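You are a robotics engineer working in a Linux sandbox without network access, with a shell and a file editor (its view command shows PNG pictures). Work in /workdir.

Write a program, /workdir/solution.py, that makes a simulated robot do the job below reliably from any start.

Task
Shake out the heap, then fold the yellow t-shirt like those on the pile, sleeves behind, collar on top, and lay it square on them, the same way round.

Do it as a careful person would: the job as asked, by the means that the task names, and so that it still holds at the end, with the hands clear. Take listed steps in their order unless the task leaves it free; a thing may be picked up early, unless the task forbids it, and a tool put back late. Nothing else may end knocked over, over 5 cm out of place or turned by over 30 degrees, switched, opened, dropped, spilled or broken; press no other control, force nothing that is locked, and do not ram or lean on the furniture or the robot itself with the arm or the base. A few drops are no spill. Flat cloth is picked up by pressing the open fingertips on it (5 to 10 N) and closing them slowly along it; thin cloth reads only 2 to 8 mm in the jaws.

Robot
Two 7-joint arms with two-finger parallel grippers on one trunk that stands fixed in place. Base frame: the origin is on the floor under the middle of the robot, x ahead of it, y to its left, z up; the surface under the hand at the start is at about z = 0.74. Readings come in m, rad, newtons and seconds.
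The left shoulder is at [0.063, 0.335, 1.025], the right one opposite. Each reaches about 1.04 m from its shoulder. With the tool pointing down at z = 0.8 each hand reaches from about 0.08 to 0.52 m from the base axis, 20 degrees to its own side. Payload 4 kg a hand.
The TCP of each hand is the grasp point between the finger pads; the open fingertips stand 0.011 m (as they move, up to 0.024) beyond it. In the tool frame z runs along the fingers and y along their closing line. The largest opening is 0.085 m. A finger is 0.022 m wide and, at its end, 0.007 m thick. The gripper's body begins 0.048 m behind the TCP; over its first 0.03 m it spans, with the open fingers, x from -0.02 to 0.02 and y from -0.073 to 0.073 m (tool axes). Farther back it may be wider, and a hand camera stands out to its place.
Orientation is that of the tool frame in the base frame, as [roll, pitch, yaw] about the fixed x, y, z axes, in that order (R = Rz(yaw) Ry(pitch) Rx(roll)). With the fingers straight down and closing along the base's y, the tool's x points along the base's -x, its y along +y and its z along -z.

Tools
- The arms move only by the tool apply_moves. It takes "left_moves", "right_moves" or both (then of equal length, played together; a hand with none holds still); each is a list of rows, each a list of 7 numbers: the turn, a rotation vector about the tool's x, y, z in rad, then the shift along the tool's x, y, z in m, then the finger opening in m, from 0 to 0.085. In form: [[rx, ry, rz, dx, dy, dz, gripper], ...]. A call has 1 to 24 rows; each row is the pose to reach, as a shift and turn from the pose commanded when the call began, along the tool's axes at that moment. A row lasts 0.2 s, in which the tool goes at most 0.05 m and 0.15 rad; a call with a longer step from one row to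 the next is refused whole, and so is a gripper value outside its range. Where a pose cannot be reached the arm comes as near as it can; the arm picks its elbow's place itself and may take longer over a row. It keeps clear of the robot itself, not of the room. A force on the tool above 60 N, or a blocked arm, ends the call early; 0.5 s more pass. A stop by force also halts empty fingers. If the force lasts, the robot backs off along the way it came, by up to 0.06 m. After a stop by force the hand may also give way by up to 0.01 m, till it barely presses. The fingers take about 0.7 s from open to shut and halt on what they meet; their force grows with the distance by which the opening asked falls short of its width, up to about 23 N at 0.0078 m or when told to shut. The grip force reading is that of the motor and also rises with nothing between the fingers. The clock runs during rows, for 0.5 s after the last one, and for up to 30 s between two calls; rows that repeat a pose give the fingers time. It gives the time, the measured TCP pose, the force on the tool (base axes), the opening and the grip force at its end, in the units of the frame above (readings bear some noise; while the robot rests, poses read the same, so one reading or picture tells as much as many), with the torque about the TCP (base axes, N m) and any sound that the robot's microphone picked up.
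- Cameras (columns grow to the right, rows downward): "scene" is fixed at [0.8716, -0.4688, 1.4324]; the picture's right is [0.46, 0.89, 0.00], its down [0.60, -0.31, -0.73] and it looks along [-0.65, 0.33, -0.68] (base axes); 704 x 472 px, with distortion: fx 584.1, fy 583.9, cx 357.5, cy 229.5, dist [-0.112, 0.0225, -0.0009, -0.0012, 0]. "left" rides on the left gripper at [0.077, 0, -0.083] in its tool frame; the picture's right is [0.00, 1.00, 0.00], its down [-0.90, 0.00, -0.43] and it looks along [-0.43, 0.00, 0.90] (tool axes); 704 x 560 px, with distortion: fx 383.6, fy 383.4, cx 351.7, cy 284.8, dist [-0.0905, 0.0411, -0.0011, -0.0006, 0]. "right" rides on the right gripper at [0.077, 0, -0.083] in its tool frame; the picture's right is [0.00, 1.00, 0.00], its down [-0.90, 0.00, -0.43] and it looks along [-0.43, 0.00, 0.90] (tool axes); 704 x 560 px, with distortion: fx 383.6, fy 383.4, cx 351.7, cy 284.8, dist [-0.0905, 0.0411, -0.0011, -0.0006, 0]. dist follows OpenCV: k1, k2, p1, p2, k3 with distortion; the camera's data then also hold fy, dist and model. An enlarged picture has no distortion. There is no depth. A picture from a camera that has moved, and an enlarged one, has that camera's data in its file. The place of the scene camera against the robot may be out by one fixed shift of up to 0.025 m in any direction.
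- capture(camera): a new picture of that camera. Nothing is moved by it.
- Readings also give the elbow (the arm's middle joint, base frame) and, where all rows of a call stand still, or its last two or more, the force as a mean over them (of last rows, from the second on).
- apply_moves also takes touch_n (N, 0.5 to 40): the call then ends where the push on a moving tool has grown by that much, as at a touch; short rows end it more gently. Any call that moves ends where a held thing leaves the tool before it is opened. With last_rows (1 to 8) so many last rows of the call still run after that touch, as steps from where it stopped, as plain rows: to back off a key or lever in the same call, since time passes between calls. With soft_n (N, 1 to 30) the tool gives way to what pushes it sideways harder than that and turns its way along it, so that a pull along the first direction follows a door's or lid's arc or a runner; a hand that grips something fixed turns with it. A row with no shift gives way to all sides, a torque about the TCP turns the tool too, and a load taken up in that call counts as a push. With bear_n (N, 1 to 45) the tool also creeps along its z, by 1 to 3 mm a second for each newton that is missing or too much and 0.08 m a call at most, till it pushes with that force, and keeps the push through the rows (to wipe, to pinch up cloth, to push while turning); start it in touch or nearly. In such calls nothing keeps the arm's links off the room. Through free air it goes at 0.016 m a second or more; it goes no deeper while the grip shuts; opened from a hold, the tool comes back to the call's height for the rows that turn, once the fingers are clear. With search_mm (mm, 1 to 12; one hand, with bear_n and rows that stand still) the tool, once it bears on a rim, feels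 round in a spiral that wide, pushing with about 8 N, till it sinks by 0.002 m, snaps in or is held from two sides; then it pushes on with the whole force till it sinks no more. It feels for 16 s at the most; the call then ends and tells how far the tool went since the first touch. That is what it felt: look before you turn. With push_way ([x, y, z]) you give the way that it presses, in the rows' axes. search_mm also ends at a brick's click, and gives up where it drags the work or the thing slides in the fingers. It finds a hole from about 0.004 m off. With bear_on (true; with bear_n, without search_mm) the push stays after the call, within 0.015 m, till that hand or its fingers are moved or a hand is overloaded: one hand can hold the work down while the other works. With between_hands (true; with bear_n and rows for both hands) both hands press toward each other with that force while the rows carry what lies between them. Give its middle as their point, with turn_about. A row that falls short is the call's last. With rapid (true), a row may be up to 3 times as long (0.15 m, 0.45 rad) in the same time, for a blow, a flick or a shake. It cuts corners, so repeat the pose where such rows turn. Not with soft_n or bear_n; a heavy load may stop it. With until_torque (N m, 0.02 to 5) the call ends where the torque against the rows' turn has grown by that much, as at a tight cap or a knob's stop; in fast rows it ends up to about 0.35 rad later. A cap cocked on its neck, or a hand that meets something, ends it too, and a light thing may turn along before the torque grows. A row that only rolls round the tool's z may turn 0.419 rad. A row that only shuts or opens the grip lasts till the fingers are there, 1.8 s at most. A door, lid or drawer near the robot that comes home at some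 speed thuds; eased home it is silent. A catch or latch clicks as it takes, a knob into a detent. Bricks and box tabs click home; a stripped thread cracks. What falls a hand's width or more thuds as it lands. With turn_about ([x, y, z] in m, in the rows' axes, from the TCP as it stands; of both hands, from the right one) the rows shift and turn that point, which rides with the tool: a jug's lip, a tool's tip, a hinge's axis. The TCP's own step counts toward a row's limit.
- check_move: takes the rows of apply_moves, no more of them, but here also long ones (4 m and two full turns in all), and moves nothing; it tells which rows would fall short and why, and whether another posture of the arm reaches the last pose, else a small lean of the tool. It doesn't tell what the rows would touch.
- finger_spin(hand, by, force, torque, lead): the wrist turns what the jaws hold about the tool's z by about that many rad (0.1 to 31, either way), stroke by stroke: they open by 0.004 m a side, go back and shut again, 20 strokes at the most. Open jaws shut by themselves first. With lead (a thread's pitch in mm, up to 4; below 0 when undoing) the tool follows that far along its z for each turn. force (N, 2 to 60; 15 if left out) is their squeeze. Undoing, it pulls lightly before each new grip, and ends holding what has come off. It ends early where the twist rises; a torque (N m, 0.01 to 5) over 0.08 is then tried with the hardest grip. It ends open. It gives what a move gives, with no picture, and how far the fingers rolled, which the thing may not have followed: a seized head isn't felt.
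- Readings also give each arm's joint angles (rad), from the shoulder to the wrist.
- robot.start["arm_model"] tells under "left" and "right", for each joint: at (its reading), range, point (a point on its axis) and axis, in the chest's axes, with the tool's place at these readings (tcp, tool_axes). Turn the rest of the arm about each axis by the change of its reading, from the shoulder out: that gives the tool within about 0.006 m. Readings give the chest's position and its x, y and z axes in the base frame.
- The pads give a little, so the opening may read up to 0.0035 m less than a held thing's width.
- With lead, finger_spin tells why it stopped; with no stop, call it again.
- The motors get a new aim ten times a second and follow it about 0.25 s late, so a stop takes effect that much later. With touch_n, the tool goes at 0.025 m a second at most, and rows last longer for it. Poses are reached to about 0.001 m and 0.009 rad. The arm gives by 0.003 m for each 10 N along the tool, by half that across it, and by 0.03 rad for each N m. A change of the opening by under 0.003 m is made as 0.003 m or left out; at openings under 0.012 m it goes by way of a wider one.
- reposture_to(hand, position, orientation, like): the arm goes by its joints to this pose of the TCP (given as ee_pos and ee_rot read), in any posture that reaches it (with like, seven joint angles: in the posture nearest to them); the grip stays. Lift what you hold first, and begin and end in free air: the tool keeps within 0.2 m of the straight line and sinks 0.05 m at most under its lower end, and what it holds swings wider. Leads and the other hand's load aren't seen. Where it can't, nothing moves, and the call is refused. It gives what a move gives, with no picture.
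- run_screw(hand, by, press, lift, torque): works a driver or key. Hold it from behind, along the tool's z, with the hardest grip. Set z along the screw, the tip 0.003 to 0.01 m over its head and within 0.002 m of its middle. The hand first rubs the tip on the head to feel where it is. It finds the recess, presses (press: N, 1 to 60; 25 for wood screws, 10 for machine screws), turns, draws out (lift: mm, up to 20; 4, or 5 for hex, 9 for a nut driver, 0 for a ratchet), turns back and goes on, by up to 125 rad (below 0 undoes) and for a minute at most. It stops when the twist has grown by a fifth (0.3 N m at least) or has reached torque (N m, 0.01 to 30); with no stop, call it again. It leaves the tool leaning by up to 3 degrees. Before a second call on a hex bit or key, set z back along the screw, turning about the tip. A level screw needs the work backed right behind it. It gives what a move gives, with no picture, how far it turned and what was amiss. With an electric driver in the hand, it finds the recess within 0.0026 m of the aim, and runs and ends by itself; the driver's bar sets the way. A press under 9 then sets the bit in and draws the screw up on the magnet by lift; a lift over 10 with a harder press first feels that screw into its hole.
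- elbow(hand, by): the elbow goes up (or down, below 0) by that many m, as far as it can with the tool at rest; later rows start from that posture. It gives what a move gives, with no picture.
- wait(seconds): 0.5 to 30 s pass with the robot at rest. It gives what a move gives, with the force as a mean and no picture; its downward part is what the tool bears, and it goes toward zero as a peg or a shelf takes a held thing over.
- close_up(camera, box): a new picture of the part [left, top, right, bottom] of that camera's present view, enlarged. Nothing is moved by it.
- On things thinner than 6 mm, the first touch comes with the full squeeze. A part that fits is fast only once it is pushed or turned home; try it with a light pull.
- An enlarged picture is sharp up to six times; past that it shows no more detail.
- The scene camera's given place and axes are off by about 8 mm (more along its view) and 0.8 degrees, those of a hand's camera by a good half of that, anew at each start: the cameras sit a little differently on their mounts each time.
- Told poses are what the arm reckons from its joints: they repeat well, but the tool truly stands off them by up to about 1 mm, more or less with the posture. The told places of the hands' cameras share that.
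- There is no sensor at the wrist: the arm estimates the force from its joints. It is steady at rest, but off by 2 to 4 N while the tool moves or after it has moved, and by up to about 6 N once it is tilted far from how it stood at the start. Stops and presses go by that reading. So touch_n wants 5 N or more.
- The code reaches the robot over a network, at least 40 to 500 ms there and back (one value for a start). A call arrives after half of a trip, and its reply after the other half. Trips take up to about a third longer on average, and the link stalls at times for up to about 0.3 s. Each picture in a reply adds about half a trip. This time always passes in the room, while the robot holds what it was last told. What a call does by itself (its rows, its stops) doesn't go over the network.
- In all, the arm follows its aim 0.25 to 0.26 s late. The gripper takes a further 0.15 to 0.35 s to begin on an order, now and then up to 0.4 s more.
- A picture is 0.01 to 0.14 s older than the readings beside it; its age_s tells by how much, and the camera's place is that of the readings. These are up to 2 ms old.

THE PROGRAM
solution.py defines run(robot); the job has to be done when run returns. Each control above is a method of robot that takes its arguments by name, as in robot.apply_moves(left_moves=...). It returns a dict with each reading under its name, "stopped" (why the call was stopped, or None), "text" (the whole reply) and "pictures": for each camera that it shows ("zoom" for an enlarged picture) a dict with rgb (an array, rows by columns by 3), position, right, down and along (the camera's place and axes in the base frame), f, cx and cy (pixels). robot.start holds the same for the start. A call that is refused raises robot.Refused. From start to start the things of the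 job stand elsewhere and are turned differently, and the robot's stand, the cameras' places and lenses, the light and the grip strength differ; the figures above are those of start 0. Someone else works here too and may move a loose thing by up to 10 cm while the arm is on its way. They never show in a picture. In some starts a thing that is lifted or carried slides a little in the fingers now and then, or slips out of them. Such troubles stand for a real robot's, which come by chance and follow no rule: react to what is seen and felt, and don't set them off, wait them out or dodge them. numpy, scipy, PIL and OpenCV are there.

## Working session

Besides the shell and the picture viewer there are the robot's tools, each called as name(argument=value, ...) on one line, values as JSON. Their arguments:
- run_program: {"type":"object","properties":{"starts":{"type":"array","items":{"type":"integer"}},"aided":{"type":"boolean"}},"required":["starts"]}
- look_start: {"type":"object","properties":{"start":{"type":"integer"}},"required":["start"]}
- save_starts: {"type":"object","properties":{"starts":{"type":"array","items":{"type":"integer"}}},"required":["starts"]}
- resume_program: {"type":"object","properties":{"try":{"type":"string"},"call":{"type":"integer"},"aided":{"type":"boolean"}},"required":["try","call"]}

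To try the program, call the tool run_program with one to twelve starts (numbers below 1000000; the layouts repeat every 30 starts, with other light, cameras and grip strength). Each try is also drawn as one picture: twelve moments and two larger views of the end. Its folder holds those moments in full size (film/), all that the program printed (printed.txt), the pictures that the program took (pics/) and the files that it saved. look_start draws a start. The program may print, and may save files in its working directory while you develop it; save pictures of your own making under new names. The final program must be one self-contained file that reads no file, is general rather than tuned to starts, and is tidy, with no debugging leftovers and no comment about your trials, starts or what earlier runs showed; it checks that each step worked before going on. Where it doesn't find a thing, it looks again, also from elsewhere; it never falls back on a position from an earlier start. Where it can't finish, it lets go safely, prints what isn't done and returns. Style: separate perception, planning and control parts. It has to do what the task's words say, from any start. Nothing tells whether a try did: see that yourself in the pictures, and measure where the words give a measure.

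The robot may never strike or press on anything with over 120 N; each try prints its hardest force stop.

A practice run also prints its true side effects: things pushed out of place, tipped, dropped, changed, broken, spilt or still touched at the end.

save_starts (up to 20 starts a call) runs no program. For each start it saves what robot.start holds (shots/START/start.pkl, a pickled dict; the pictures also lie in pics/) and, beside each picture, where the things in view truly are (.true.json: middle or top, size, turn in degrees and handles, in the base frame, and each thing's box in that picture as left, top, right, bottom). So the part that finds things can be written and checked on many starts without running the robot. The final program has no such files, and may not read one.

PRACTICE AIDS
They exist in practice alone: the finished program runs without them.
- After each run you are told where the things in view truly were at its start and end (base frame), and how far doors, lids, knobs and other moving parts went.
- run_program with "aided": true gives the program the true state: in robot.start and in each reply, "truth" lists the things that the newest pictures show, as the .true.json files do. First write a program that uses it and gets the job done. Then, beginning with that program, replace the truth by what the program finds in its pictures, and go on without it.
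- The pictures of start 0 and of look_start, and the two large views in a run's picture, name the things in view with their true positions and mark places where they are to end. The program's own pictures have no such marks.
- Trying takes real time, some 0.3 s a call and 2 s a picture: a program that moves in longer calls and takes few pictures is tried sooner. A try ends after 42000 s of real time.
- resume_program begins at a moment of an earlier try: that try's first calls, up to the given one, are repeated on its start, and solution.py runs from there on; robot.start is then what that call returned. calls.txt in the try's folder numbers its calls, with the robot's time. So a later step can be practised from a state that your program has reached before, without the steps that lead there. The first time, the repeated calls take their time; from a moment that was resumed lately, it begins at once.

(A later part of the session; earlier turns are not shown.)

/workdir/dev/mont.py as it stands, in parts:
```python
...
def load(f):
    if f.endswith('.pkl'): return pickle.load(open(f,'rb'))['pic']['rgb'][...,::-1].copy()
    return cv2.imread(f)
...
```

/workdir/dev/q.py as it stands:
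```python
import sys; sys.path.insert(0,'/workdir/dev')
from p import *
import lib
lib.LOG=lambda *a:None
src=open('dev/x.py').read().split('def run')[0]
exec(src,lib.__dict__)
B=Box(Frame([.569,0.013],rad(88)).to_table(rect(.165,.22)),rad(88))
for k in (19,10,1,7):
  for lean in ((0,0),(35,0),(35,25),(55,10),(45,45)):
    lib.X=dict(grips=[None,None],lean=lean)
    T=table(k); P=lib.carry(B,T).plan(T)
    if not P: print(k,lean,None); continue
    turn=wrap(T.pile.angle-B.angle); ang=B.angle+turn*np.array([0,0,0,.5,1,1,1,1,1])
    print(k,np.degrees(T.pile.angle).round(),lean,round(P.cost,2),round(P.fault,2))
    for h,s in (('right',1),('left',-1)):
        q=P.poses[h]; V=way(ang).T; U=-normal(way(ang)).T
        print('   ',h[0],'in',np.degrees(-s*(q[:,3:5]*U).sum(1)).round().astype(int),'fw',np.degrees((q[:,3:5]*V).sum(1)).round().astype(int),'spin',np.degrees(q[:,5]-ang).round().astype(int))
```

```bash
cd /workdir && cat src/30_arms.py src/40_moves.py
```

```text
# ---------------------------------------------------------------- planning

SHOULDER = {hand: np.array([0.06, 0.33 * SIDE[hand], 1.025]) for hand in HANDS}
UPPER_ARM, FOREARM, HAND_LENGTH = 0.421, 0.314, 0.309
FULL_REACH = 1.056
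FOLDING_ANGLE = rad(-92)
UP = np.array([0, 0, 1.0, 0, 0, 0])


def pose(point, heading, lean=(0.0, 0.0)):
    """A hand pose: TCP, the lean of the fingers from straight down, the side its camera is on."""
    return np.array([*point, *lean, heading], float)


def tool_axes(q):
    q = np.asarray(q, float)
    lean = dist(q[..., 3:5], 0)[..., None]
    z = np.concatenate([q[..., 3:5] * np.sinc(lean / np.pi), -np.cos(lean)], -1)
    level = np.stack([np.cos(q[..., 5]), np.sin(q[..., 5]), 0 * q[..., 5]], -1)
    x = level - (z - [0, 0, 1]) * (level * z).sum(-1, keepdims=True) / (1 + np.cos(lean))
    return np.stack([x, np.cross(z, x), z], -1)


def fingertip_reach(opening):
    """How far the fingertips stand beyond the TCP at this opening."""
    return np.sqrt(0.0571 ** 2 - (opening / 2 - 0.005) ** 2) - 0.0329


def drawn_back(q, back, up):
    """Poses moved back along their fingers, and up."""
    return q + np.concatenate([-back * tool_axes(q)[..., 2], 0 * q[..., 3:]], -1) + up * UP


class ArmShape:
    """The arm, elbow up, at an array of poses: balls that cover it and the strain on its joints."""

    HAND_BALLS = np.array([[0, 0, 0, 0.025], [0, 0.045, -0.06, 0.028], [0, -0.045, -0.06, 0.028],
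                           [0.077, 0, -0.095, 0.032], [0.055, 0, -0.17, 0.04], [0, 0, -0.11, 0.05],
                           [0, 0, -0.16, 0.05], [0, 0, -0.21, 0.05], [0, 0, -0.26, 0.055],
                           [0, 0, -HAND_LENGTH, 0.06]])
    LINK = np.linspace(0.2, 1, 5)[:, None]
    RADII = np.r_[HAND_BALLS[:, 3], 0.055 + 0.03 * LINK[:, 0], 0.06 + 0.025 * LINK[:, 0]]

    def __init__(self, hand, poses):
        axes, shoulder = tool_axes(poses), SHOULDER[hand]
        wrist = poses[..., :3] - HAND_LENGTH * axes[..., 2]
        span = dist(wrist, shoulder)
        out = unit(wrist - shoulder)
        up = unit([0, 0, 1] - out * out[..., 2:])
        held = np.clip(span, 0.15, UPPER_ARM + FOREARM - 0.002)[..., None]
        along = (held ** 2 + UPPER_ARM ** 2 - FOREARM ** 2) / (2 * held)
        elbow = shoulder + along * out + np.sqrt(UPPER_ARM ** 2 - along ** 2) * up
        upper, fore, level = unit(elbow - shoulder), unit(wrist - elbow), np.cross(up, out)
        hinge = unit(np.cross(fore, axes[..., 2]))
        twist = angle_of(out) - poses[..., 5]
        twist += wrap(turn_between(-hinge, axes[..., 1], axes[..., 2]) - twist)
        joints = [-SIDE[hand] * angle_of(out), turn_between(UP[:3], upper, level), 0 * span,
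                  turn_between(upper, fore, level), SIDE[hand] * turn_between(level, hinge, fore),
                  turn_between(fore, axes[..., 2], hinge), SIDE[hand] * twist]
        self.joints = np.stack(joints, -1)
        self.strain = np.maximum(0, np.concatenate(
            [10 * (span - 0.715), rad(10) - joints[1], joints[3] - rad(135), np.abs(joints[4]) - rad(130),
             joints[5] - rad(108), 0.6 * (rad(15) - joints[5]), np.abs(twist) - rad(150)], -1))
        links = [end[..., None, :] + self.LINK * (elbow - end)[..., None, :] for end in (wrist, shoulder)]
        on_hand = poses[..., None, :3] + self.HAND_BALLS[:, :3] @ axes.swapaxes(-1, -2)
        self.balls = np.concatenate([on_hand, *links], -2)

    def crowding(self, other):
        """By how much the two arms come closer than they should."""
        a, b = self.balls, other.balls.swapaxes(-1, -2)
        squares = (a * a).sum(-1, keepdims=True) + (b * b).sum(-2, keepdims=True) - 2 * a @ b
        gaps = np.sqrt(np.abs(squares)) - self.RADII[:, None] - self.RADII
        return np.linalg.norm(np.maximum(0, 0.038 - gaps), axis=(-1, -2))


class Grip:
    """A pinch that takes up `tab` of the cloth at a point of its edge, closing along the angle `inward`.

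    With a `tilt` the fingers point into the cloth, so that the outer one scoops along the table.
    """

    MARGIN = 0.008

    def __init__(self, edge, inward, tab=0.024, tilt=rad(6), slack=rad(15)):
        self.inward, self.tilt, self.slack = inward, tilt, slack
        self.gap = tab + self.MARGIN
        self.held = edge + tab * way(inward)
        self.fingertips = np.array([self.held, self.held - self.gap * way(inward)])


class Track:
    """A grip and the way it then takes the cloth, which at first lies from it towards the angle `body`.

    A stop is x, y, height, the cloth's turn about the vertical and its pitch: 0 lying, pi / 2 hanging,
    pi turned over. The hand spins and leans along with the cloth, and ends with the given `tilt`.
    While the cloth hangs, the fingers point by a further angle `toe` to the left of `body`.
    """

    def __init__(self, grip, body, stops, tilt=rad(30), toe=0.0):
        self.grip = grip
        stops = np.vstack([[*grip.held, 0, 0, 0], stops])
        self.points, turn, pitch = stops[:, :3], stops[:, 3], stops[:, 4]
        skew = wrap(grip.inward - body)
        self.spins = turn - 2 * skew * pitch / np.pi
        tilts = np.linspace(grip.tilt, tilt, len(stops))
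        ahead, aside = tilts * np.cos(skew) * np.cos(pitch), tilts * np.sin(skew) + toe * np.sin(pitch)
        self.leans = (ahead * way(body + turn) + aside * normal(way(body + turn))).T


class Plan:
    """Poses that follow the hands' tracks with as little extra lean and spin as reach and clearance allow."""

    def __init__(self, tracks, table_z):
        self.tracks, self.table_z = tracks, table_z
        self.shape = (len(tracks), len(tracks["right"].points), 3)
        fits = [(self.fit(headings, upright), headings) for upright in (False, True)
                for headings in itertools.product(*map(self.headings, tracks))]
        fit, headings = min(fits, key=lambda item: item[0].cost)
        poses = self.build(fit.x[None], headings)
        self.poses = {hand: q[0] for hand, q in poses.items()}
        self.cost, self.fault = fit.cost, self.faults(poses).max()
        self.onward = unit(np.diff(tracks["right"].points[:, :2], axis=0)[-1])

    def fit(self, headings, upright):
        """Searches from the tracks' own leans or from upright hands, with soft limits first."""
        extras = np.zeros(self.shape)
        for k, track in enumerate(self.tracks.values()):
            closing = way(track.grip.inward + track.spins)
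            extras[k, :, :2] -= upright * np.sum(track.leans.T * [closing, normal(closing)], 1).T
        for stiffness in (2.0, 12.0):
            def slopes(x):
                values = self.residuals(x + 1e-4 * np.eye(len(x) + 1, len(x)), headings, stiffness)
                return (values[:-1] - values[-1]).T / 1e-4

            fit = least_squares(lambda x: self.residuals(x[None], headings, stiffness)[0], extras.ravel(), slopes,
                                max_nfev=30, ftol=1e-3)
            extras = fit.x
        return fit

    def headings(self, hand):
        """The headings, half a turn apart, with which a hand can make its pinch."""
        track = self.tracks[hand]
        outward = angle_of(track.points[:, :2] - SHOULDER[hand][:2]) - track.spins
        middle = (outward.min() + outward.max()) / 2
        offs = sorted((wrap(track.grip.inward + s * np.pi / 2 - middle) for s in (1, -1)), key=abs)
        return middle + np.array(offs if abs(offs[1]) + np.ptp(outward) / 2 < rad(165) else offs[:1])

    def build(self, extras, headings):
        """Poses for a batch of extras: per hand and stop, lean along and across the closing line, and spin."""
        poses = {}
        for k, (hand, track) in enumerate(self.tracks.items()):
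            along, across, spin = np.moveaxis(extras.reshape(-1, *self.shape)[:, k], -1, 0)
            closing = way(track.grip.inward + track.spins + spin)
            q = np.zeros(spin.shape + (6,))
            q[..., 3:5] = track.leans + np.moveaxis(along * closing + across * normal(closing), 0, -1)
            q[..., 5] = headings[k] + track.spins + spin
            q[..., :3] = track.points + [0, 0, self.table_z] - fingertip_reach(0) * tool_axes(q)[..., 2]
            poses[hand] = q
        return poses

    def faults(self, poses):
        """How far the arms pass their limits: at the open pinch, at and between the stops, and drawing back."""
        shapes = []
        for hand, q in poses.items():
            grip = self.tracks[hand].grip
            opened = q[:, :1] + np.r_[grip.fingertips.mean(0) - grip.held, -0.006, 0, 0, 0]
            between = (q[:, 1:] + q[:, :-1]) / 2
            shapes.append(ArmShape(hand, np.hstack([opened, q[:, 1:], between, drawn_back(q[:, -1:], 0.06, 0.04)])))
        found = [shape.strain for shape in shapes]
        found += [np.maximum(0, dist(q[:, [0, -1], 3:5], 0) - rad([38, 50])) for q in poses.values()]
        if len(shapes) == 2:
            found.append(10 * shapes[0].crowding(shapes[1]))
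        return np.hstack(found)

    def residuals(self, extras, headings, stiffness):
        terms = [stiffness * self.faults(self.build(extras, headings)), 0.25 * extras]
        for k, track in enumerate(self.tracks.values()):
            extra = extras.reshape(-1, *self.shape)[:, k]
            terms += [extra[:, 0] * [1.2, 2.5, 0.3 / track.grip.slack], 4 * np.minimum(extra[:, 0, :1], 0),
                      extra[:, -1] * [0.5, 0.6, 0.8], 0.6 * np.diff(extra, axis=1).reshape(len(extra), -1)]
        return np.hstack(terms)


class Move:
    """One handling of the shirt: up to the stop numbered `top`, a shake there, and down, at `pace` a row."""

    FAULT_LIMIT = 0.135

    def __init__(self, tracks, top, pace, shake=0.0):
        self.tracks, self.top, self.pace, self.shake = tracks, top, pace, shake

    def plan(self, table):
        """The easiest way for the hands to share the tracks; None if they can't make this move."""
        if any(table.level_under(track.grip.fingertips) is None for track in self.tracks):
            return None
        orders = itertools.permutations(HANDS) if len(self.tracks) == 2 else [("right",)]
        plans = [Plan(dict(zip(hands, self.tracks)), table.z) for hands in orders]
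        LOG("plans", *[np.array([p.cost, p.fault]) for p in plans])
        return min((plan for plan in plans if plan.fault < self.FAULT_LIMIT), key=lambda plan: plan.cost, default=None)


def tip_grip(cloth, tip):
    nearby = cloth.outline[dist(cloth.outline, tip) < 0.045].mean(0)
    inward = angle_of(unit(nearby - tip) + 0.5 * unit(cloth.middle - tip))
    return Grip(tip, inward, 0.042 if cloth.heaped else 0.028, slack=rad(40))


def corner_grip(outline, outward, tab, tilt):
    reach = outline @ outward
    corner = outline[reach > reach.max() - 0.004].mean(0)
    return Grip(corner + outward * (reach.max() - corner @ outward), angle_of(-outward), tab, tilt)


def trail_line(table):
    return np.array([table.near, table.left]) + [[0.56, -0.48], [0.09, -0.11]]


def trail(grip, table):
    """Shakes the shirt from one hand and draws it out along the table, so that its lowest tip lies apart."""
    start, end = trail_line(table)
    descent = [[*(start + share * (end - start)), height, 0, 0]
               for share, height in ((0, 0.55), (0.33, 0.31), (0.7, 0.12), (1, 0.02))]
    return Move([Track(grip, grip.inward, [[*grip.held, 0.25, 0, 0], *descent], tilt=0)], 2, 0.042, shake=0.08)


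def trails(cloth, table, trailed):
    """Trails by each tip, the likeliest to be a sleeve or a corner of the hem first, and lastly by the middle."""
    def merit(tip):
        if trailed:
            return dist(tip, trail_line(table)[1])
        return dist(tip, cloth.middle) + (0 if cloth.heaped else tip[0])

    for tip in sorted(cloth.corners, key=merit, reverse=True):
        yield trail(tip_grip(cloth, tip), table)
    yield trail(Grip(cloth.middle - [0, 0.016], np.pi / 2, 0.04, tilt=0), table)


def lay(grips, body, flip, width, end, heading, hang, drag, shake):
    """Hangs the shirt from both hands and lays it down behind them as they go along `heading` to `end`."""
    middle = (grips[0].held + grips[1].held) / 2
    turn = wrap(heading - body - (0 if flip else np.pi))
    start = end - (hang + drag) * way(heading)
    descent = ((0, hang + 0.05, 0), (0.3, 0.65 * hang, 0.2), (0.68, 0.25 * hang, 0.5), (1, 0.008, 1))
    tracks = []
    for grip in grips:
        aside = [way(angle_of(grip.held - middle) + share * turn) * width / 2 for share in (0.5, 1)]
        stops = [[*(grip.held + 0.03 * way(body)), 0.1, 0, 1.0],
                 [*((middle + start) / 2 + aside[0]), 0.95 * hang, turn / 2, np.pi / 2]]
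        for share, height, laid in descent:
            pitch = np.pi / 2 * (1 + (laid if flip else -laid))
            stops.append([*(start + share * (end - start) + aside[1]), height, turn, pitch])
        tracks.append(Track(grip, body, stops))
    return Move(tracks, 3, 0.04, shake)


def spread(grips, body, hang, table):
    """Shakes the shirt from both hands and lays it towards the robot, whichever side up comes easier."""
    end = np.array([table.near + 0.09, table.left - min(table.free_width() / 2, 0.28)])
    return lay(grips, body, np.cos(body) < 0, dist(grips[0].held, grips[1].held), end, np.pi, hang, 0.08, 0.06)


def tip_spreads(cloth, table):
    for a, b in cloth.spans[:3]:
        across = normal(b - a) * np.sign(normal(b - a)[0])
        yield spread([tip_grip(cloth, a), tip_grip(cloth, b)], angle_of(across), 0.30, table)


def shoulder_spreads(cloth, table):
    """Spreads by the shoulders, for a shirt that was spread by a sleeve and the opposite corner of its hem.

    The other sleeve is then the tip that lies farthest out, and the shoulders lie between the two.
    """
    ends = [max(cloth.corners, key=lambda corner: corner @ [-0.6, side]) for side in (1, -1)]
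    sleeves = max(itertools.product(ends, cloth.corners), key=lambda pair: dist(*pair) + pair[1][0])
    chord = Chord(*(ends if cloth.open else sleeves), cloth.middle)
    u, v = chord.to_own(cloth.outline).T
    for half in (min(0.145, 0.42 * chord.width), 0.22 * chord.width):
        edges = [chord.to_table([at, v[np.abs(u - at) < 0.004].min()]) for at in (half, -half)]
        yield spread([Grip(edge, chord.angle, 0.028) for edge in edges], chord.angle, 0.38, table)


def hem_lays(hem, face_up, table, shake):
    """Lays the shirt face down across the folding place or, where that is too far a turn, half way to it."""
    grips = [Grip(hem.to_table([side * (hem.width / 2 - 0.014), 0]), hem.angle, 0.022) for side in (1, -1)]
    heading = FOLDING_ANGLE + np.pi
    if abs(wrap(heading - hem.angle - (0 if face_up else np.pi))) < rad(125):
        margin = np.clip((table.free_width() - Pattern.LENGTH) / 2, 0.015, 0.048)
        end = np.array([table.near + Pattern.HALF_SPAN + 0.03, table.left - margin - 0.022])
        yield lay(grips, hem.angle, face_up, min(hem.width - 0.01, 0.29), end, heading, 0.39, 0.04, shake)
    yield spread(grips, hem.angle, 0.39, table)


def fold(grips, crease_point, over, land, rise):
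    """Takes the grips in an arc across a crease, in the direction `over`, to their mirror places."""
    tracks = []
    for grip in grips:
        radius = (crease_point - grip.held) @ over
        stops = [[*(grip.held + over * radius * (1 - np.cos(a))), rise * radius * np.sin(a) + land * a / np.pi, 0, a]
                 for a in np.linspace(0, np.pi, 7)[1:]]
        tracks.append(Track(grip, angle_of(over), stops))
    return Move(tracks, 3, 0.035)


def side_crease(width):
    """The ends of a side's crease. It slants inward, since the shoulders widen when the shirt is carried."""
    return np.array([(width / 2 - 0.002, 0), (width / 2 - 0.012, Pattern.SHOULDER_LINE)])


def side_fold(cloth, frame, width, side):
    """Folds one side over the back, by the hem's corner and the sleeve."""
    u, v = (frame.to_own(cloth.outline) * [side, 1]).T
    sleeve_v = v[np.abs(u - min(0.18, u.max() - 0.02)) < 0.003].max() - 0.035
    sleeve_u = u[np.abs(v - sleeve_v) < 0.003].max() - 0.003
    edges = frame.to_table(np.multiply([(u[(v > 0.015) & (v < 0.04)].max(), 0.02), (sleeve_u, sleeve_v)], [side, 1]))
    LOG("edges", sleeve_u, sleeve_v)
    crease = frame.to_table(side_crease(width) * [side, 1])
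    over = side * normal(unit(crease[1] - crease[0]))
    grips = [Grip(edges[0], angle_of(over)), Grip(edges[1], angle_of(over), np.clip(sleeve_u - 0.185, 0.024, 0.05))]
    return fold(grips, crease[0], over, 0.014, 0.85)


def cross_fold(cloth, frame, length):
    """Folds the collar's half over the hem's, by the shoulders. The thick crease takes up some length itself."""
    grips = [corner_grip(cloth.outline, unit(frame.v + side * frame.u), 0.03, rad(15)) for side in (1, -1)]
    crease = frame.to_own(cloth.outline)[:, 1].max() - length - 0.023
    return fold(grips, frame.to_table([0, crease]), -frame.v, 0.025, 0.7)


def carry(box, table):
    """Lifts the folded shirt by its creased end, sets its collar's end on the pile's and lowers the rest.

    The hands hold the crease taut and toe in, which keeps the folded sides from swinging out.
    The left hand leans the more of the two as it reaches across, so it grips more askew.
    """
    pile, top = table.pile, table.pile_height
    turn = wrap(pile.angle - box.angle)
    grips = [corner_grip(box.outline, -way(box.angle + skew), 0.035, rad(20)) for skew in rad([25, -45])]
    held = box.to_own([grip.held for grip in grips]) + [[0.004, 0], [-0.004, 0]]
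    hang = box.length / 2 - held[:, 1].mean()
    midway = Frame((box.to_table([0, 0.6 * hang]) + pile.to_table([0, hang])) / 2, box.angle + turn / 2)

    leads = np.linspace(0.95 * hang, 0.5 * hang, 40)
    reaches = [dist([*pile.to_table(held[1] + [0, lead]), table.z + top + hang], SHOULDER["left"]) for lead in leads]
    lead = leads[np.argmin(np.maximum(reaches, FULL_REACH))]
    short = min(0.0, lead - 0.87 * hang + 0.005)
    LOG("carry", held, hang, lead, short, reaches[0])
    course = [(box, 0.15 * hang, 0.5 * hang, 0, 0.7), (box, 0.6 * hang, hang + 0.03, 0, np.pi / 2),
              (midway, 0, top + hang + 0.05, turn / 2, np.pi / 2), (pile, lead, top + hang + 0.045, turn, np.pi / 2),
              (pile, min(lead, 0.87 * hang), top + hang - 0.012, turn, np.pi / 2),
              (pile, 0.45 * hang + short, top + 0.6 * hang, turn, 1.0),
              (pile, 0.12 * hang + short, top + 0.28 * hang, turn, 0.5), (pile, short, top + 0.013, turn, 0)]
    tracks = []
    for grip, own, toe in zip(grips, held, rad([37, -25])):
        stops = [[*frame.to_table(own + [0, ahead]), *rest] for frame, ahead, *rest in course]
        tracks.append(Track(grip, box.angle, stops, toe=toe))
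    return Move(tracks, 4, 0.044)
```

```bash
cd /workdir && cat src/50_motion.py src/55_hands.py src/60_job.py
```

```text
# ---------------------------------------------------------------- control


class Arms:
    """Moves the hands through absolute poses. A state is a pose followed by the finger opening."""

    def __init__(self, robot):
        self.robot = robot
        self.reading = robot.start
        self.state = {}
        for hand in HANDS:
            outward = angle_of(self.position(hand) - SHOULDER[hand])
            heading = outward - SIDE[hand] * self.reading[hand + "_joint angles"][6]
            self.state[hand] = np.r_[self.measured(hand, heading), min(self.opening(hand), OPEN)]

    def position(self, hand):
        return np.array(self.reading[hand + "_ee_pos"], float)

    def rotation(self, hand):
        return Rotation.from_euler("xyz", self.reading[hand + "_ee_rot"]).as_matrix()

    def opening(self, hand):
        return self.reading[hand + "_gripper_width"]

    def push(self, hand):
        """How hard something pushes the hand up."""
        return self.reading[hand + "_ft_force"][2]

    def tension(self):
        """How hard something pulls the hands towards each other."""
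        between = unit(self.position("right") - self.position("left"))
        return min(between @ self.reading["left_ft_force"], -between @ self.reading["right_ft_force"])

    def measured(self, hand, near_heading):
        axes = self.rotation(hand)
        lean = unit(axes[:2, 2]) * np.arccos(np.clip(-axes[2, 2], -1, 1))
        heading = angle_of(Rotation.from_rotvec([-lean[1], lean[0], 0]).apply(axes[:, 0]))
        return pose(self.position(hand), near_heading + wrap(heading - near_heading), lean)

    def rows(self, legs, step, turn):
        """Cuts legs into rows of states. A leg maps hands to poses or states and may give grip, rows and step."""
        now = {hand: self.state[hand] for hand in HANDS if any(hand in leg for leg in legs)}
        rows = []
        for leg in legs:
            goal = {hand: np.r_[leg.get(hand, state[:6]), leg.get("grip", state[6])][:7] for hand, state in now.items()}
            count = leg.get("rows", 1)
            for hand in now:
                samples = Rotation.from_matrix(tool_axes(np.linspace(now[hand], goal[hand], 9)))
                swing = 8 * (samples[:-1].inv() * samples[1:]).magnitude().max()
                shift = dist(goal[hand][:3], now[hand][:3])
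                count = max(count, int(np.ceil(max(shift / leg.get("step", step), swing / turn))))
            rows += [{hand: now[hand] + (goal[hand] - now[hand]) * (k + 1) / count for hand in now}
                     for k in range(count)]
            now = goal
        return rows

    def move(self, *legs, **options):
        """Plays the legs; returns whether they ran to their end."""
        rows = self.rows(legs, *((0.11, 0.36) if options.get("rapid") else (0.044, 0.13)))
        for first in range(0, len(rows), 24):
            part = rows[first:first + 24]
            moves = {}
            for hand in part[0]:
                origin, axes = self.state[hand][:3], tool_axes(self.state[hand])
                states = np.array([row[hand] for row in part])
                turns = Rotation.from_matrix(axes.T @ tool_axes(states)).as_rotvec()
                moves[hand + "_moves"] = np.column_stack(
                    [turns, (states[:, :3] - origin) @ axes, np.clip(states[:, 6], 0, OPEN)]).tolist()
            self.reading = self.robot.apply_moves(**moves, **options)
            self.state.update(part[-1])
            shortfall = max(dist(self.position(hand), aim[:3]) for hand, aim in part[-1].items())
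            halted = self.reading["stopped"] or shortfall > 0.012
            for hand, aim in part[-1].items():
                if halted or f"{hand} hand out of reach" in self.reading["text"]:
                    self.state[hand] = np.r_[self.measured(hand, aim[5]), aim[6]]
            if halted:
                return False
        return True

    def travel(self, poses):
        """Takes empty hands through free air to their poses, one after the other, and leaves their elbows up."""
        waiting = {hand: q for hand, q in poses.items() if dist(q, self.state[hand][:6]) > 0.02}
        for hand in 2 * list(waiting):
            if hand in waiting and self.reposture(hand, waiting[hand]):
                del waiting[hand]
        return not waiting or self.move(waiting)

    def reposture(self, hand, q):
        try:
            self.reading = self.robot.reposture_to(
                hand=hand, position=q[:3].tolist(), like=ArmShape(hand, q[None]).joints[0].tolist(),
                orientation=Rotation.from_matrix(tool_axes(q)).as_euler("xyz").tolist())
        except self.robot.Refused:
            return False
        self.state[hand] = np.r_[self.measured(hand, q[5]), self.state[hand][6]]
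        return not self.reading["stopped"]


class Hands:
    """Feels surfaces, and pinches the cloth, follows a plan with it and lets go."""

    EMPTY = 0.0009
    PRESS, PRESS_FORCE, GIVE = 0.0018, 7.0, 0.0003

    def __init__(self, arms):
        self.arms = arms
        self.misses = 0

    def feel(self, xy, highest):
        """Height of the surface at a spot; None if the fingers meet nothing."""
        q = pose([*xy, highest + fingertip_reach(0)], 0)
        self.arms.travel({"right": q + 0.08 * UP})
        self.arms.move({"right": q, "grip": 0, "rows": 5})
        touched = not self.arms.move({"right": q - 0.07 * UP, "step": 0.004}, touch_n=8)
        z = self.arms.position("right")[2] - fingertip_reach(0)
        self.arms.move({"right": q + 0.08 * UP})
        return z if touched else None

    def holding(self, hands):
        return all(self.arms.opening(hand) > self.EMPTY for hand in hands)

    def perform(self, move, plan, table):
        """Makes a move; returns whether the shirt stayed in the fingers all the way."""
        poses = plan.poses
        stops = list(range(len(poses["right"])))
        if not self.pinch(plan, table):
            self.misses += 1
            self.release(poses, np.zeros(2))
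            return False
        lifted = self.follow(poses, stops[1:move.top + 1], move.pace) and self.shake(poses, move.shake)
        carried = lifted and self.follow(poses, stops[move.top + 1:], move.pace)
        if not carried and any(self.holding([hand]) for hand in poses):
            reached = self.nearest(poses, stops)
            rest = stops[reached + 1:] if lifted else stops[:reached][::-1]
            self.follow({hand: q + 0.03 * UP for hand, q in poses.items()}, rest, move.pace, watch=False)
        self.misses = 0 if carried else self.misses + 1
        self.release(poses, plan.onward if lifted else np.zeros(2))
        return carried

    def pinch(self, plan, table):
        """Presses the open fingertips on the cloth and shuts them along it; returns whether they hold it."""
        arms = self.arms
        grips = {hand: plan.tracks[hand].grip for hand in sorted(plan.tracks, reverse=True)}
        level = dict.fromkeys(grips, table.z - self.PRESS - 0.0006 * min(self.misses, 2))
        clear = 0.05 + max(table.level_under(grip.fingertips) for grip in grips.values())

        def placed(hand, share, height=0.0, shut=0.0):
            """The state whose lower fingertip is on the surface when this share of the gap is open."""
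            grip, q = grips[hand], plan.poses[hand][0]
            x, y, z = tool_axes(q).T
            gap = min(grip.gap / dist(y[:2], 0), OPEN)
            inward = y[:2] * np.sign(y[:2] @ way(grip.inward))
            lift = 0.011 * abs(x[2]) + (share * gap / 2 + 0.007) * abs(y[2])
            tips = np.r_[grip.held - inward * gap * (1 + share) / 4, level[hand] + lift]
            hover = height * np.r_[0.25 * unit(SHOULDER[hand][:2] - tips[:2]), 1]
            return np.r_[tips + hover - fingertip_reach(share * gap) * z, q[3:], (share - shut) * gap]

        def all_placed(*where, **how):
            return {hand: placed(hand, *where, **how) for hand in grips}

        if not (arms.travel({hand: placed(hand, 1, clear + 0.04)[:6] for hand in grips})
                and arms.move({**all_placed(1, clear), "rows": 3})):
            return False
        idle = {hand: arms.push(hand) for hand in grips}
        if not arms.move({**all_placed(1), "step": 0.005}, touch_n=15):
            for hand in grips:
                if not arms.move({hand: placed(hand, 1), "step": 0.005}, touch_n=12):
                    level[hand] += max(0, arms.position(hand)[2] - placed(hand, 1)[2] - 0.002)
        for hand in grips:
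            level[hand] -= np.clip(self.GIVE * (self.PRESS_FORCE - arms.push(hand) + idle[hand]), 0, 0.002)
        closing = [all_placed(share, shut=shut) for share, shut in ((0.9, 0.1), (0.75, 0.15), (0.55, 0.15), (0.15, 0.15))]
        return arms.move(*closing, {**all_placed(0.1, shut=0.1), "rows": 2}) and self.holding(grips)

    def nearest(self, poses, stops):
        return min(stops, key=lambda k: sum(dist(q[k, :3], self.arms.position(hand)) for hand, q in poses.items()))

    def follow(self, poses, stops, pace, watch=True):
        """Goes through the stops, giving slack where the cloth is taut and passing over what is out of reach."""
        while stops:
            legs = [{**{hand: q[k] for hand, q in poses.items()}, "step": pace} for k in stops]
            if self.arms.move(*legs) or watch and not self.holding(poses):
                break
            if len(poses) == 2 and self.arms.tension() > 8:
                slack = 0.02 * unit(poses["right"][:, :2] - poses["left"][:, :2])
                poses["left"][:, :2] += slack
                poses["right"][:, :2] -= slack
            stops = stops[max(1, stops.index(self.nearest(poses, stops))):]
        return self.holding(poses)

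    def shake(self, hands, depth):
        top = {hand: self.arms.state[hand][:6] for hand in hands}
        dip = {hand: q - depth * UP for hand, q in top.items()}
        if depth:
            self.arms.move(dip, top, dip, top, top, rapid=True)
        return self.holding(hands)

    def release(self, hands, onward):
        """Opens a little and draws the fingers off the cloth, along themselves and onward."""
        opening = 0.028
        opened = {}
        for hand in hands:
            q = self.arms.state[hand][:6]
            opened[hand] = q + (opening / 2 - 0.003) * abs(tool_axes(q)[2, 1]) * UP

        def away(back, up):
            return {hand: drawn_back(q, back, up) + np.r_[0.4 * back * onward, 0, 0, 0, 0] for hand, q in opened.items()}

        if not self.arms.move({**opened, "grip": opening}, {"rows": 2}, {**away(0.03, 0), "rows": 2}, away(0.05, 0.04)):
            for hand, q in opened.items():
                homeward = np.r_[0.04 * unit(SHOULDER[hand][:2] - q[:2]), 0.09, 0, 0, 0]
                self.arms.move({hand: self.arms.state[hand][:6], "grip": opening, "rows": 2}, {hand: q + homeward})

    def put_down(self, z):
        """Lowers whatever the hands hold to just above a surface, and lets go."""
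        poses = {hand: state[:6] for hand, state in self.arms.state.items() if state[6] < self.EMPTY}
        if poses:
            self.arms.move({hand: q - max(0, q[2] - z - 0.08) * UP for hand, q in poses.items()}, touch_n=12)
            self.release(poses, np.zeros(2))


class Eyes:
    """Takes the right hand's camera to where it sees a thing, with the left hand out of the way."""

    PARKED = pose([0.48, 0.30, 0.98], rad(-20))
    OVERLOOKS = [pose([0.45, -0.13, 1.30], 0, (rad(19), 0)), pose([0.48, -0.50, 1.28], 0, (rad(13), 0)),
                 pose([0.48, -0.30, 1.28], 0, (rad(13), 0)), pose([0.62, -0.25, 1.26], 0, (rad(25), 0))]
    CALIBRATION = [pose([0.48, -0.30, 1.05], rad(-140)), pose([0.50, -0.42, 1.12], rad(-60), (rad(6), 0)),
                   pose([0.47, -0.30, 1.20], 0, (rad(17), 0)), pose([0.52, -0.20, 1.03], rad(100))]
    BETWEEN_FINGERS = [130, 10, 574, 363]

    def __init__(self, robot, arms):
        self.robot, self.arms = robot, arms
        self.mount = np.zeros(7)

    def stand(self, q):
        self.arms.travel({"left": self.PARKED, "right": q})
        self.arms.move({"right": q, "grip": OPEN})

    def calibrate(self):
        pictures = []
        for q in self.CALIBRATION:
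            self.stand(q)
            pictures.append(self.robot.capture(camera="right")["pictures"]["right"])
        self.mount = fit_mount(pictures)
        LOG("mount", self.mount)

    def view(self, q, z):
        self.stand(q)
        picture = self.robot.close_up(camera="right", box=self.BETWEEN_FINGERS)["pictures"]["zoom"]
        return TopView(Camera(picture, self.mount), z)

    def find(self, finder, z, near=None):
        """Looks from one place after another until a view shows the thing whole; else what was seen of it."""
        close = [] if near is None else [pose([near[0] - 0.02, near[1], 1.08], 0, (rad(8), 0))]
        part = None
        for q in close + self.OVERLOOKS:
            view = self.view(q, z)
            thing = finder(view)
            if thing and view.shows_whole(thing.outline):
                return thing
            part = part or thing
        return part


class Setback(Exception):
    """A step did not work; the text tells which."""


class Job:
    """The steps of the job. Each one looks at what the step before it has left."""

    ROUGH_TABLE_Z = 0.74
    ATTEMPTS = 10

    def __init__(self, robot):
        arms = Arms(robot)
        self.eyes, self.hands = Eyes(robot, arms), Hands(arms)
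        self.table = self.seen = None
        self.narrowing = 0.0

    def survey(self):
        """Finds the table and the pile, and feels how high they are."""
        self.eyes.calibrate()
        pile = self.eyes.find(find_pile, self.ROUGH_TABLE_Z + 0.03)
        if pile is None:
            raise Setback("the pile is not in sight")
        overlook = self.eyes.OVERLOOKS[0]
        view = self.eyes.view(overlook, self.ROUGH_TABLE_Z)
        corner = find_table_corner(view, overlook[:2] + [0.05, 0.03])
        z = self.hands.feel(find_bare_spot(view, corner), self.ROUGH_TABLE_Z + 0.03)
        top = self.hands.feel(pile.origin, self.ROUGH_TABLE_Z + 0.08)
        if z is None or top is None:
            raise Setback("the table or the pile could not be felt")
        self.table = Table(z, corner, pile, top - z)
        LOG("table", z, corner, top, pile.origin, pile.size)

    def look_at_pile(self):
        """Brings the pile's place up to date, unless something hides a part of it."""
        known = self.table.pile
        pile = self.eyes.find(find_pile, self.table.z + self.table.pile_height, known.origin)
        if pile and np.abs(pile.size - known.size).max() < 0.015:
            self.table.pile = pile
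        LOG("pile", pile and (pile.origin.round(4), np.degrees(pile.angle).round(1), pile.size.round(4)), pile is self.table.pile)

    def shirt(self, height=0.004, near=None):
        """The shirt as it lies since it was last handled; given a place, as a new look from close by shows it."""
        if self.seen is None or near is not None:
            self.seen = self.eyes.find(partial(find_cloth, pile=self.table.pile), self.table.z + height, near)
        if self.seen is None:
            raise Setback("the shirt is not in sight")
        return self.seen

    def handle(self, moves):
        """Makes the first of the moves that the hands can make; returns whether they kept hold."""
        self.seen = None
        for move in moves:
            plan = move.plan(self.table)
            if plan:
                return self.hands.perform(move, plan, self.table)
        raise Setback("the hands can't get at the shirt as it lies")

    def shake_out(self):
        """Shakes the shirt by one tip, then by two, then by the shoulders, until its hem lies straight."""
        shakes = 0
        for _ in range(5):
            shakes += self.handle(trails(self.shirt(), self.table, trailed=shakes > 0))
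            if shakes == 3 or shakes and dist(*self.shirt().spans[0]) > 0.47:
                break
        for spreads in (tip_spreads, shoulder_spreads, shoulder_spreads):
            if not any(self.handle(spreads(self.shirt(), self.table)) for _ in range(2)):
                break
            if find_hem(self.shirt()):
                return
            if self.shirt().area < 0.07:
                break
        raise Setback("the shirt is not shaken out")

    def lay_flat(self):
        """Lays the shirt by its hem until it lies flat and face down at the folding place."""
        self.look_at_pile()
        for attempt in range(4):
            hem = find_hem(self.shirt())
            if hem is None or self.hands.misses > 1:
                break
            self.handle(hem_lays(hem, self.shirt().shows_print, self.table, shake=0.06 if attempt else 0))
            if self.shirt().flat and not self.shirt().shows_print and self.frame(Pattern()):
                return
        raise Setback("the shirt does not lie flat and face down")

    def frame(self, pattern):
        """The shirt's frame, if it has this outline and lies the way round that folding needs."""
        frame, misfit = pattern.fit(self.shirt().outline, FOLDING_ANGLE)
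        LOG("frame", frame.origin, np.degrees(frame.angle), misfit)
        return frame if misfit < 1 and abs(wrap(frame.angle - FOLDING_ANGLE)) < rad(20) else None

    def fold(self):
        """Folds both sides over the back, then the collar's half over the hem's."""
        width, length = self.table.pile.size - [self.narrowing, 0]
        side = Pattern.folded_side(side_crease(width))
        last_fold = partial(cross_fold, length=length)
        stages = ((Pattern(), partial(side_fold, width=width, side=1)),
                  (Pattern(side), partial(side_fold, width=width, side=-1)), (Pattern(side, side), last_fold))
        for _ in range(7):
            frames = ((self.frame(pattern), move) for pattern, move in stages)
            frame, move = next((stage for stage in frames if stage[0]), (None, None))
            if frame is None:
                raise Setback("a fold did not come out straight")
            self.handle([move(self.shirt(), frame)])
            if move is last_fold and frame.to_own(self.shirt().outline)[:, 1].max() < 0.75 * Pattern.LENGTH:
                return frame
        raise Setback("the cloth keeps slipping out of the fingers")

    def correct_width(self, excess):
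        """Makes the next folding narrower, or wider, by a part of what this one was off."""
        self.narrowing = np.clip(self.narrowing + 0.4 * np.clip(excess, -0.025, 0.025), -0.012, 0.018)

    def stack(self, frame):
        """Carries the folded shirt on to the pile."""
        for _ in range(3):
            self.look_at_pile()
            pile = self.table.pile
            shirt = self.shirt(0.012, frame.to_table([0, pile.length / 2]))
            box = Box(shirt.outline, edge_angle(shirt.outline, frame.angle + np.pi))
            LOG("bundle", box.origin, np.degrees(box.angle), box.size, shirt.area / box.size.prod(), shirt.shows_print)
            if not is_folded(shirt, box, pile):
                self.correct_width(box.width - pile.width)
                raise Setback("the shirt is not folded like those on the pile")
            if self.handle([carry(box, self.table)]):
                break
        else:
            raise Setback("the folded shirt keeps slipping out of the fingers")
        shirt = self.shirt(self.table.pile_height + 0.012, pile.origin)
        if not lies_square(shirt, pile):
            self.correct_width(Box(shirt.outline, pile.angle).width - pile.width - 0.01)
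            raise Setback("the shirt does not lie square on the pile")

    def attempt(self):
        if self.table is None:
            self.survey()
        self.shake_out()
        self.lay_flat()
        self.stack(self.fold())


def run(robot):
    job = Job(robot)
    for _ in range(Job.ATTEMPTS):
        try:
            job.attempt()
        except Setback as setback:
            trouble = str(setback)
        except robot.Refused as refusal:
            trouble = f"a move was refused ({refusal})"
            with contextlib.suppress(robot.Refused):
                job.hands.put_down(job.table.z + job.table.pile_height if job.table else Job.ROUGH_TABLE_Z)
        else:
            print("The shirt lies folded on the pile.")
            return
        LOG("SETBACK", trouble)
        print(f"Setback: {trouble}.")
    print(f"Not done: the shirt does not lie folded on the pile, since {trouble}.")
```

```bash
cd /workdir && cat dev/fake.py; cat dev/mk.sh; cat /tmp/q.py; cat dev/fin2.py; cat dev/lib.py; cat dev/ed.py
```

```text
"""Dry run: ideal kinematic robot, replays stored pictures; catches exceptions and refused rows."""
import sys,pickle,numpy as np,importlib.util,os,time,glob
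sys.path.insert(0,'/workdir/dev')
from lib import loadp
from scipy.spatial.transform import Rotation as R
P=lambda r,n:loadp(glob.glob(f'/workdir/runs/{r}_start10/s{n:03d}*')[0])
class Fake:
    class Refused(Exception): pass
    def __init__(s):
        s.start=pickle.load(open('/workdir/shots/10/start.pkl','rb')); s.r=dict(s.start); s.r['text']=''
        s.seq=[P('005',n) for n in (12,20,28,37,46)]+[P('014',n) for n in (5,14,23,32,48)]; s.k=0; s.cal=[P('008',n) for n in (3,5,7,9)]
    def apply_moves(s,rapid=False,**kw):
        s.r=dict(s.r); s.r['stopped']=None
        if sys._getframe(3).f_code.co_name=='release': s.k+=1
        for h in ('left','right'):
            if h+'_moves' not in kw: continue
            m=np.array(kw[h+'_moves']); assert 1<=len(m)<=24
            mm=np.vstack([np.zeros(7),m]); k=3 if rapid else 1
            assert np.linalg.norm(np.diff(mm[:,3:6],axis=0),axis=1).max()<=.05*k
            rr=R.from_rotvec(mm[:,:3]); assert (rr[:-1].inv()*rr[1:]).magnitude().max()<=.15*k
            R0=R.from_euler('xyz',s.r[h+'_ee_rot'])
            p=np.array(s.r[h+'_ee_pos'])+R0.apply(m[-1,3:6])
            if kw.get('touch_n')==8: p[2]=.764 if p[1]>-.42 else .806; s.r['stopped']='touch'
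            s.r[h+'_ee_pos']=p.tolist(); s.r[h+'_ee_rot']=(R0*rr[-1]).as_euler('xyz').tolist(); s.r[h+'_gripper_width']=max(m[-1,6],.004)
        s.r['t']+=len(m)*.2+.7
        return s.r
    def reposture_to(s,hand,position,orientation,like):
        s.r=dict(s.r); s.r['stopped']=None; s.r[hand+'_ee_pos']=position; s.r[hand+'_ee_rot']=orientation; s.r['t']+=3; return s.r
    def pic(s,d): return {'pictures':{'right':d['pic'],'left':d['pic'],'zoom':d['pic']},'truth':d['truth']}
    def capture(s,camera): return s.pic(s.cal.pop() if s.cal else s.seq[0])
    def close_up(s,camera,box): return s.pic(P('014',36) if s.r['right_ee_pos'][1]<-.4 and s.k<9 else s.seq[min(s.k,9)])
if __name__=='__main__':
    sp=importlib.util.spec_from_file_location('s','/workdir/solution.py'); m=importlib.util.module_from_spec(sp); sp.loader.exec_module(m)
    os.makedirs('/tmp/fake',exist_ok=True); os.chdir('/tmp/fake'); open('log.txt','w')
    m.run(Fake())
cd /workdir; cat src/*.py "$@" dev/spy.py > solution.py; python3 -m py_compile solution.py
import sys; sys.path.insert(0,'/workdir/dev')
from p import *
import lib
got=[]
lib.LOG=lambda *a:got.append(a)
c=find_cloth(TopView(Camera(loadp('runs/029_start71/s138_right_stack.pkl')['pic']),.752),table(11).pile); B=Box(c.outline,edge_angle(c.outline,rad(88)))
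def t(x,y,a):
    T=Table(.74,(.29,.146),Box(Frame([x,y],rad(a)).to_table(rect(.177,.215)),rad(a)),.0375); got.clear(); P=carry(B,T).plan(T)
    print(x,y,a,'lead',round(got[0][3],3),'short',round(got[0][4],3),got[1][2].round(3),P and np.degrees(dist(P.poses['left'][:,3:5],0)).round().astype(int).tolist())
for p in np.load('dev/piles.npy')[[1,7,8,9,17]]: t(*p[:2].round(3),round(np.degrees(p[2])))
for x,y in ((.55,-.62),(.5,-.62),(.45,-.62),(.55,-.59),(.45,-.52)):
  for a in (-30,-15,0,15,30): t(x,y,a)
import sys; sys.path.insert(0,'/workdir/dev')
from fin import *
# final views with side profiles (mm, left/right edge at v=-.08,0,.04,.08)
ims=[];names=[]
for run in sys.argv[3:]:
  for r in runs(run):
    log=open(r+'/log.txt').read().split('\n'); top=float(re.findall(r'\] (0\.\d+)',[l for l in log if l.startswith('table')][-1])[0])
    for i,l in enumerate(log):
        if l.startswith('pile') and 'True' in l: n=[float(x) for x in re.findall(r'-?\d+\.\d*',l.replace('float64',''))]; F=Frame(n[:2],rad(n[2]))
        if ' close_up ' in l: f=glob.glob(r+'/s%03d_*'%int(l.split()[0][1:]))[0]
        if l.startswith('FINAL'):
            M=mount(r); ims.append(o(f,top+.012,M)); names.append(nm(f)); d=loadp(f); v=TopView(Camera(d['pic'],M),top+.012); u,w=F.to_own(v.largest(v.yellow)).T
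            print(nm(r),f'ang{n[2]:4.0f}',*[f'{u[abs(w-a)<.003].min()*1e3:.0f}/{u[abs(w-a)<.003].max()*1e3:.0f}' for a in (-.08,-.03,.03,.075)],f'| u {u.min()*1e3:.0f} {u.max()*1e3:.0f} v {w.min()*1e3:.0f} {w.max()*1e3:.0f}',d['shirt'] and d['shirt']['top_z'],log[0][4:] if log[0][:3]=='VAR' else '')
mont(ims,int(sys.argv[1]),int(sys.argv[2]),names=names)
import sys,glob,pickle,os,re
sys.path.insert(0,'/workdir/dev')
from mont import mont
for _f in sorted(glob.glob('/workdir/src/*.py')): exec(compile(open(_f).read(),_f,'exec'))
def loadp(f):
    d=pickle.load(open(f,'rb'))
    if 'png' in d: d['pic']['rgb']=cv2.imdecode(d['png'],1)
    d['shirt']=next((t for t in d.get('truth') or [] if 'yellow' in t['name']),None)
    return d
def runs(n): return sorted(glob.glob(f'/workdir/runs/{n}_*'),key=lambda s:int(re.findall(r'\d+',s)[-1]))
def nm(f): return f.replace('/workdir/runs/','').replace('_start','/').split('_')[0]
def ortho(cam,z=.744,x0=.27,x1=.92,y0=-.45,y1=.2,res=.001):
    X,Y=np.meshgrid(np.arange(x0,x1,res),np.arange(y0,y1,res),indexing='ij')
    uv=cam.project(np.dstack([X,Y,np.full_like(X,z)])).astype(np.float32)
    return cv2.remap(cam.rgb,uv,None,cv2.INTER_LINEAR)[...,::-1].copy(),(lambda p:np.int32(np.round((np.asarray(p)[...,1::-1]-[y0,x0])/res)))
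def marked(f,**k):
    d=loadp(f); o,px=ortho(Camera(d['pic']),**k)
    if d['shirt']:
        for p,c in zip(d['shirt']['own_corners']+[d['shirt']['neck']],[(0,0,255),(0,0,255),(255,0,0),(255,0,0),(0,160,0)]): cv2.circle(o,px(p),6,c,-1)
    return o
import re
def sub(f,a,b):
    s=open('/workdir/src/'+f).read(); assert s.count(a)==1,(f,a,s.count(a)); open('/workdir/src/'+f,'w').write(s.replace(a,b))
def between(f,a,b,new):
    s=open('/workdir/src/'+f).read(); i=s.index(a); j=s.index(b,i) if b else len(s); open('/workdir/src/'+f,'w').write(s[:i]+new+s[j:])
```

```bash
cd /workdir && cp solution.py dev/solution_dev_last.py && cat src/*.py | grep -v 'LOG(' > solution.py && python3 -m py_compile solution.py && wc solution.py && grep -n 'LOG\|TUNE' solution.py; awk 'length>120{print FILENAME": "FNR": "length}' solution.py; python3 -m pyflakes solution.py 2>&1 | head; python3 -c "
import numpy as np
p=np.load('dev/piles.npy'); 
for i,r in enumerate(p): print(i, r[:2].round(3), round(np.degrees(r[2])))"
```

```text
 1142  6695 55099 solution.py
solution.py: 898: 122
solution.py: 933: 121
python3.13: No module named pyflakes
0 [ 0.473 -0.551] 22
1 [ 0.503 -0.609] 2
2 [ 0.528 -0.525] -6
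3 [ 0.503 -0.588] -11
4 [ 0.505 -0.546] -14
5 [ 0.498 -0.59 ] 10
6 [ 0.461 -0.559] 14
7 [ 0.498 -0.611] 28
8 [ 0.534 -0.605] -9
9 [ 0.533 -0.588] -23
10 [ 0.453 -0.568] 14
11 [ 0.473 -0.607] 20
12 [ 0.502 -0.545] -9
13 [ 0.536 -0.548] -5
14 [ 0.479 -0.601] 14
15 [ 0.488 -0.551] 2
16 [ 0.475 -0.53 ] 4
17 [ 0.488 -0.612] -23
18 [ 0.501 -0.574] 7
19 [ 0.545 -0.567] -12
```

```bash
cd /workdir && time python3 /tmp/q.py
```

```text
0.503 -0.609 2 lead 0.174 short 0.0 [0.247 0.002] [22, 45, 57, 69, 77, 71, 61, 52, 48]
0.498 -0.611 28 lead 0.174 short 0.0 [0.92  0.064] [22, 37, 48, 52, 58, 60, 62, 60, 54]
0.534 -0.605 -9 lead 0.159 short 0.0 [2.781 0.113] [22, 45, 56, 66, 87, 84, 73, 57, 46]
0.533 -0.588 -23 lead 0.148 short -0.006 [2.884 0.113] [22, 46, 56, 66, 87, 84, 73, 58, 41]
0.488 -0.612 -23 lead 0.15 short -0.004 [2.603 0.107] [22, 45, 55, 66, 87, 84, 72, 58, 42]
0.55 -0.62 -30 lead 0.096 short -0.058 [3.125 0.116] [22, 44, 54, 66, 87, 84, 73, 57, 41]
0.55 -0.62 -15 lead 0.115 short -0.039 [2.525 0.107] [22, 45, 55, 66, 87, 84, 72, 57, 44]
0.55 -0.62 0 lead 0.148 short -0.006 [2.986 0.114] [22, 44, 56, 65, 87, 84, 75, 60, 52]
0.55 -0.62 15 lead 0.174 short 0.0 [2.003 0.101] [22, 44, 56, 66, 83, 78, 74, 67, 56]
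0.55 -0.62 30 lead 0.174 short 0.0 [5.807 0.203] None
0.5 -0.62 -30 lead 0.123 short -0.031 [2.702 0.107] [22, 45, 55, 66, 87, 84, 71, 58, 41]
0.5 -0.62 -15 lead 0.15 short -0.004 [2.606 0.109] [22, 45, 56, 66, 87, 84, 73, 57, 45]
0.5 -0.62 0 lead 0.174 short 0.0 [0.277 0.002] [22, 44, 55, 66, 84, 78, 66, 52, 49]
0.5 -0.62 15 lead 0.174 short 0.0 [0.401 0.035] [22, 40, 51, 56, 67, 64, 59, 57, 52]
0.5 -0.62 30 lead 0.174 short 0.0 [2.243 0.109] [22, 38, 48, 53, 59, 61, 64, 65, 56]
0.45 -0.62 -30 lead 0.15 short -0.004 [2.601 0.105] [22, 45, 55, 66, 87, 84, 72, 58, 41]
0.45 -0.62 -15 lead 0.174 short 0.0 [0.417 0.037] [22, 44, 55, 65, 84, 80, 69, 54, 41]
0.45 -0.62 0 lead 0.174 short 0.0 [0.202 0.001] [22, 41, 51, 57, 69, 65, 57, 52, 45]
0.45 -0.62 15 lead 0.174 short 0.0 [0.212 0.001] [22, 38, 49, 54, 61, 58, 57, 55, 49]
0.45 -0.62 30 lead 0.174 short 0.0 [0.688 0.051] [22, 37, 46, 49, 54, 58, 60, 58, 53]
0.55 -0.59 -30 lead 0.123 short -0.031 [2.531 0.102] [22, 45, 55, 65, 86, 84, 72, 58, 41]
0.55 -0.59 -15 lead 0.15 short -0.004 [2.844 0.113] [22, 45, 56, 66, 87, 84, 72, 58, 44]
0.55 -0.59 0 lead 0.174 short 0.0 [0.298 0.013] [22, 44, 55, 64, 84, 79, 65, 52, 47]
0.55 -0.59 15 lead 0.174 short 0.0 [0.255 0.007] [22, 40, 51, 56, 67, 64, 59, 56, 50]
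0.55 -0.59 30 lead 0.174 short 0.0 [1.165 0.073] [22, 38, 49, 53, 59, 60, 61, 60, 54]
0.45 -0.52 -30 lead 0.174 short 0.0 [0.244 0.001] [22, 40, 46, 50, 66, 63, 60, 49, 36]
0.45 -0.52 -15 lead 0.174 short 0.0 [0.166 0.001] [22, 40, 49, 53, 62, 58, 54, 45, 34]
0.45 -0.52 0 lead 0.174 short 0.0 [0.136 0.002] [22, 38, 46, 49, 53, 50, 47, 40, 31]
0.45 -0.52 15 lead 0.174 short 0.0 [0.14  0.001] [22, 36, 43, 44, 46, 47, 46, 40, 30]
0.45 -0.52 30 lead 0.174 short 0.0 [0.177 0.001] [22, 36, 44, 46, 48, 51, 49, 43, 33]
real	0m57.283s
user	1m53.462s
sys	0m0.092s
```

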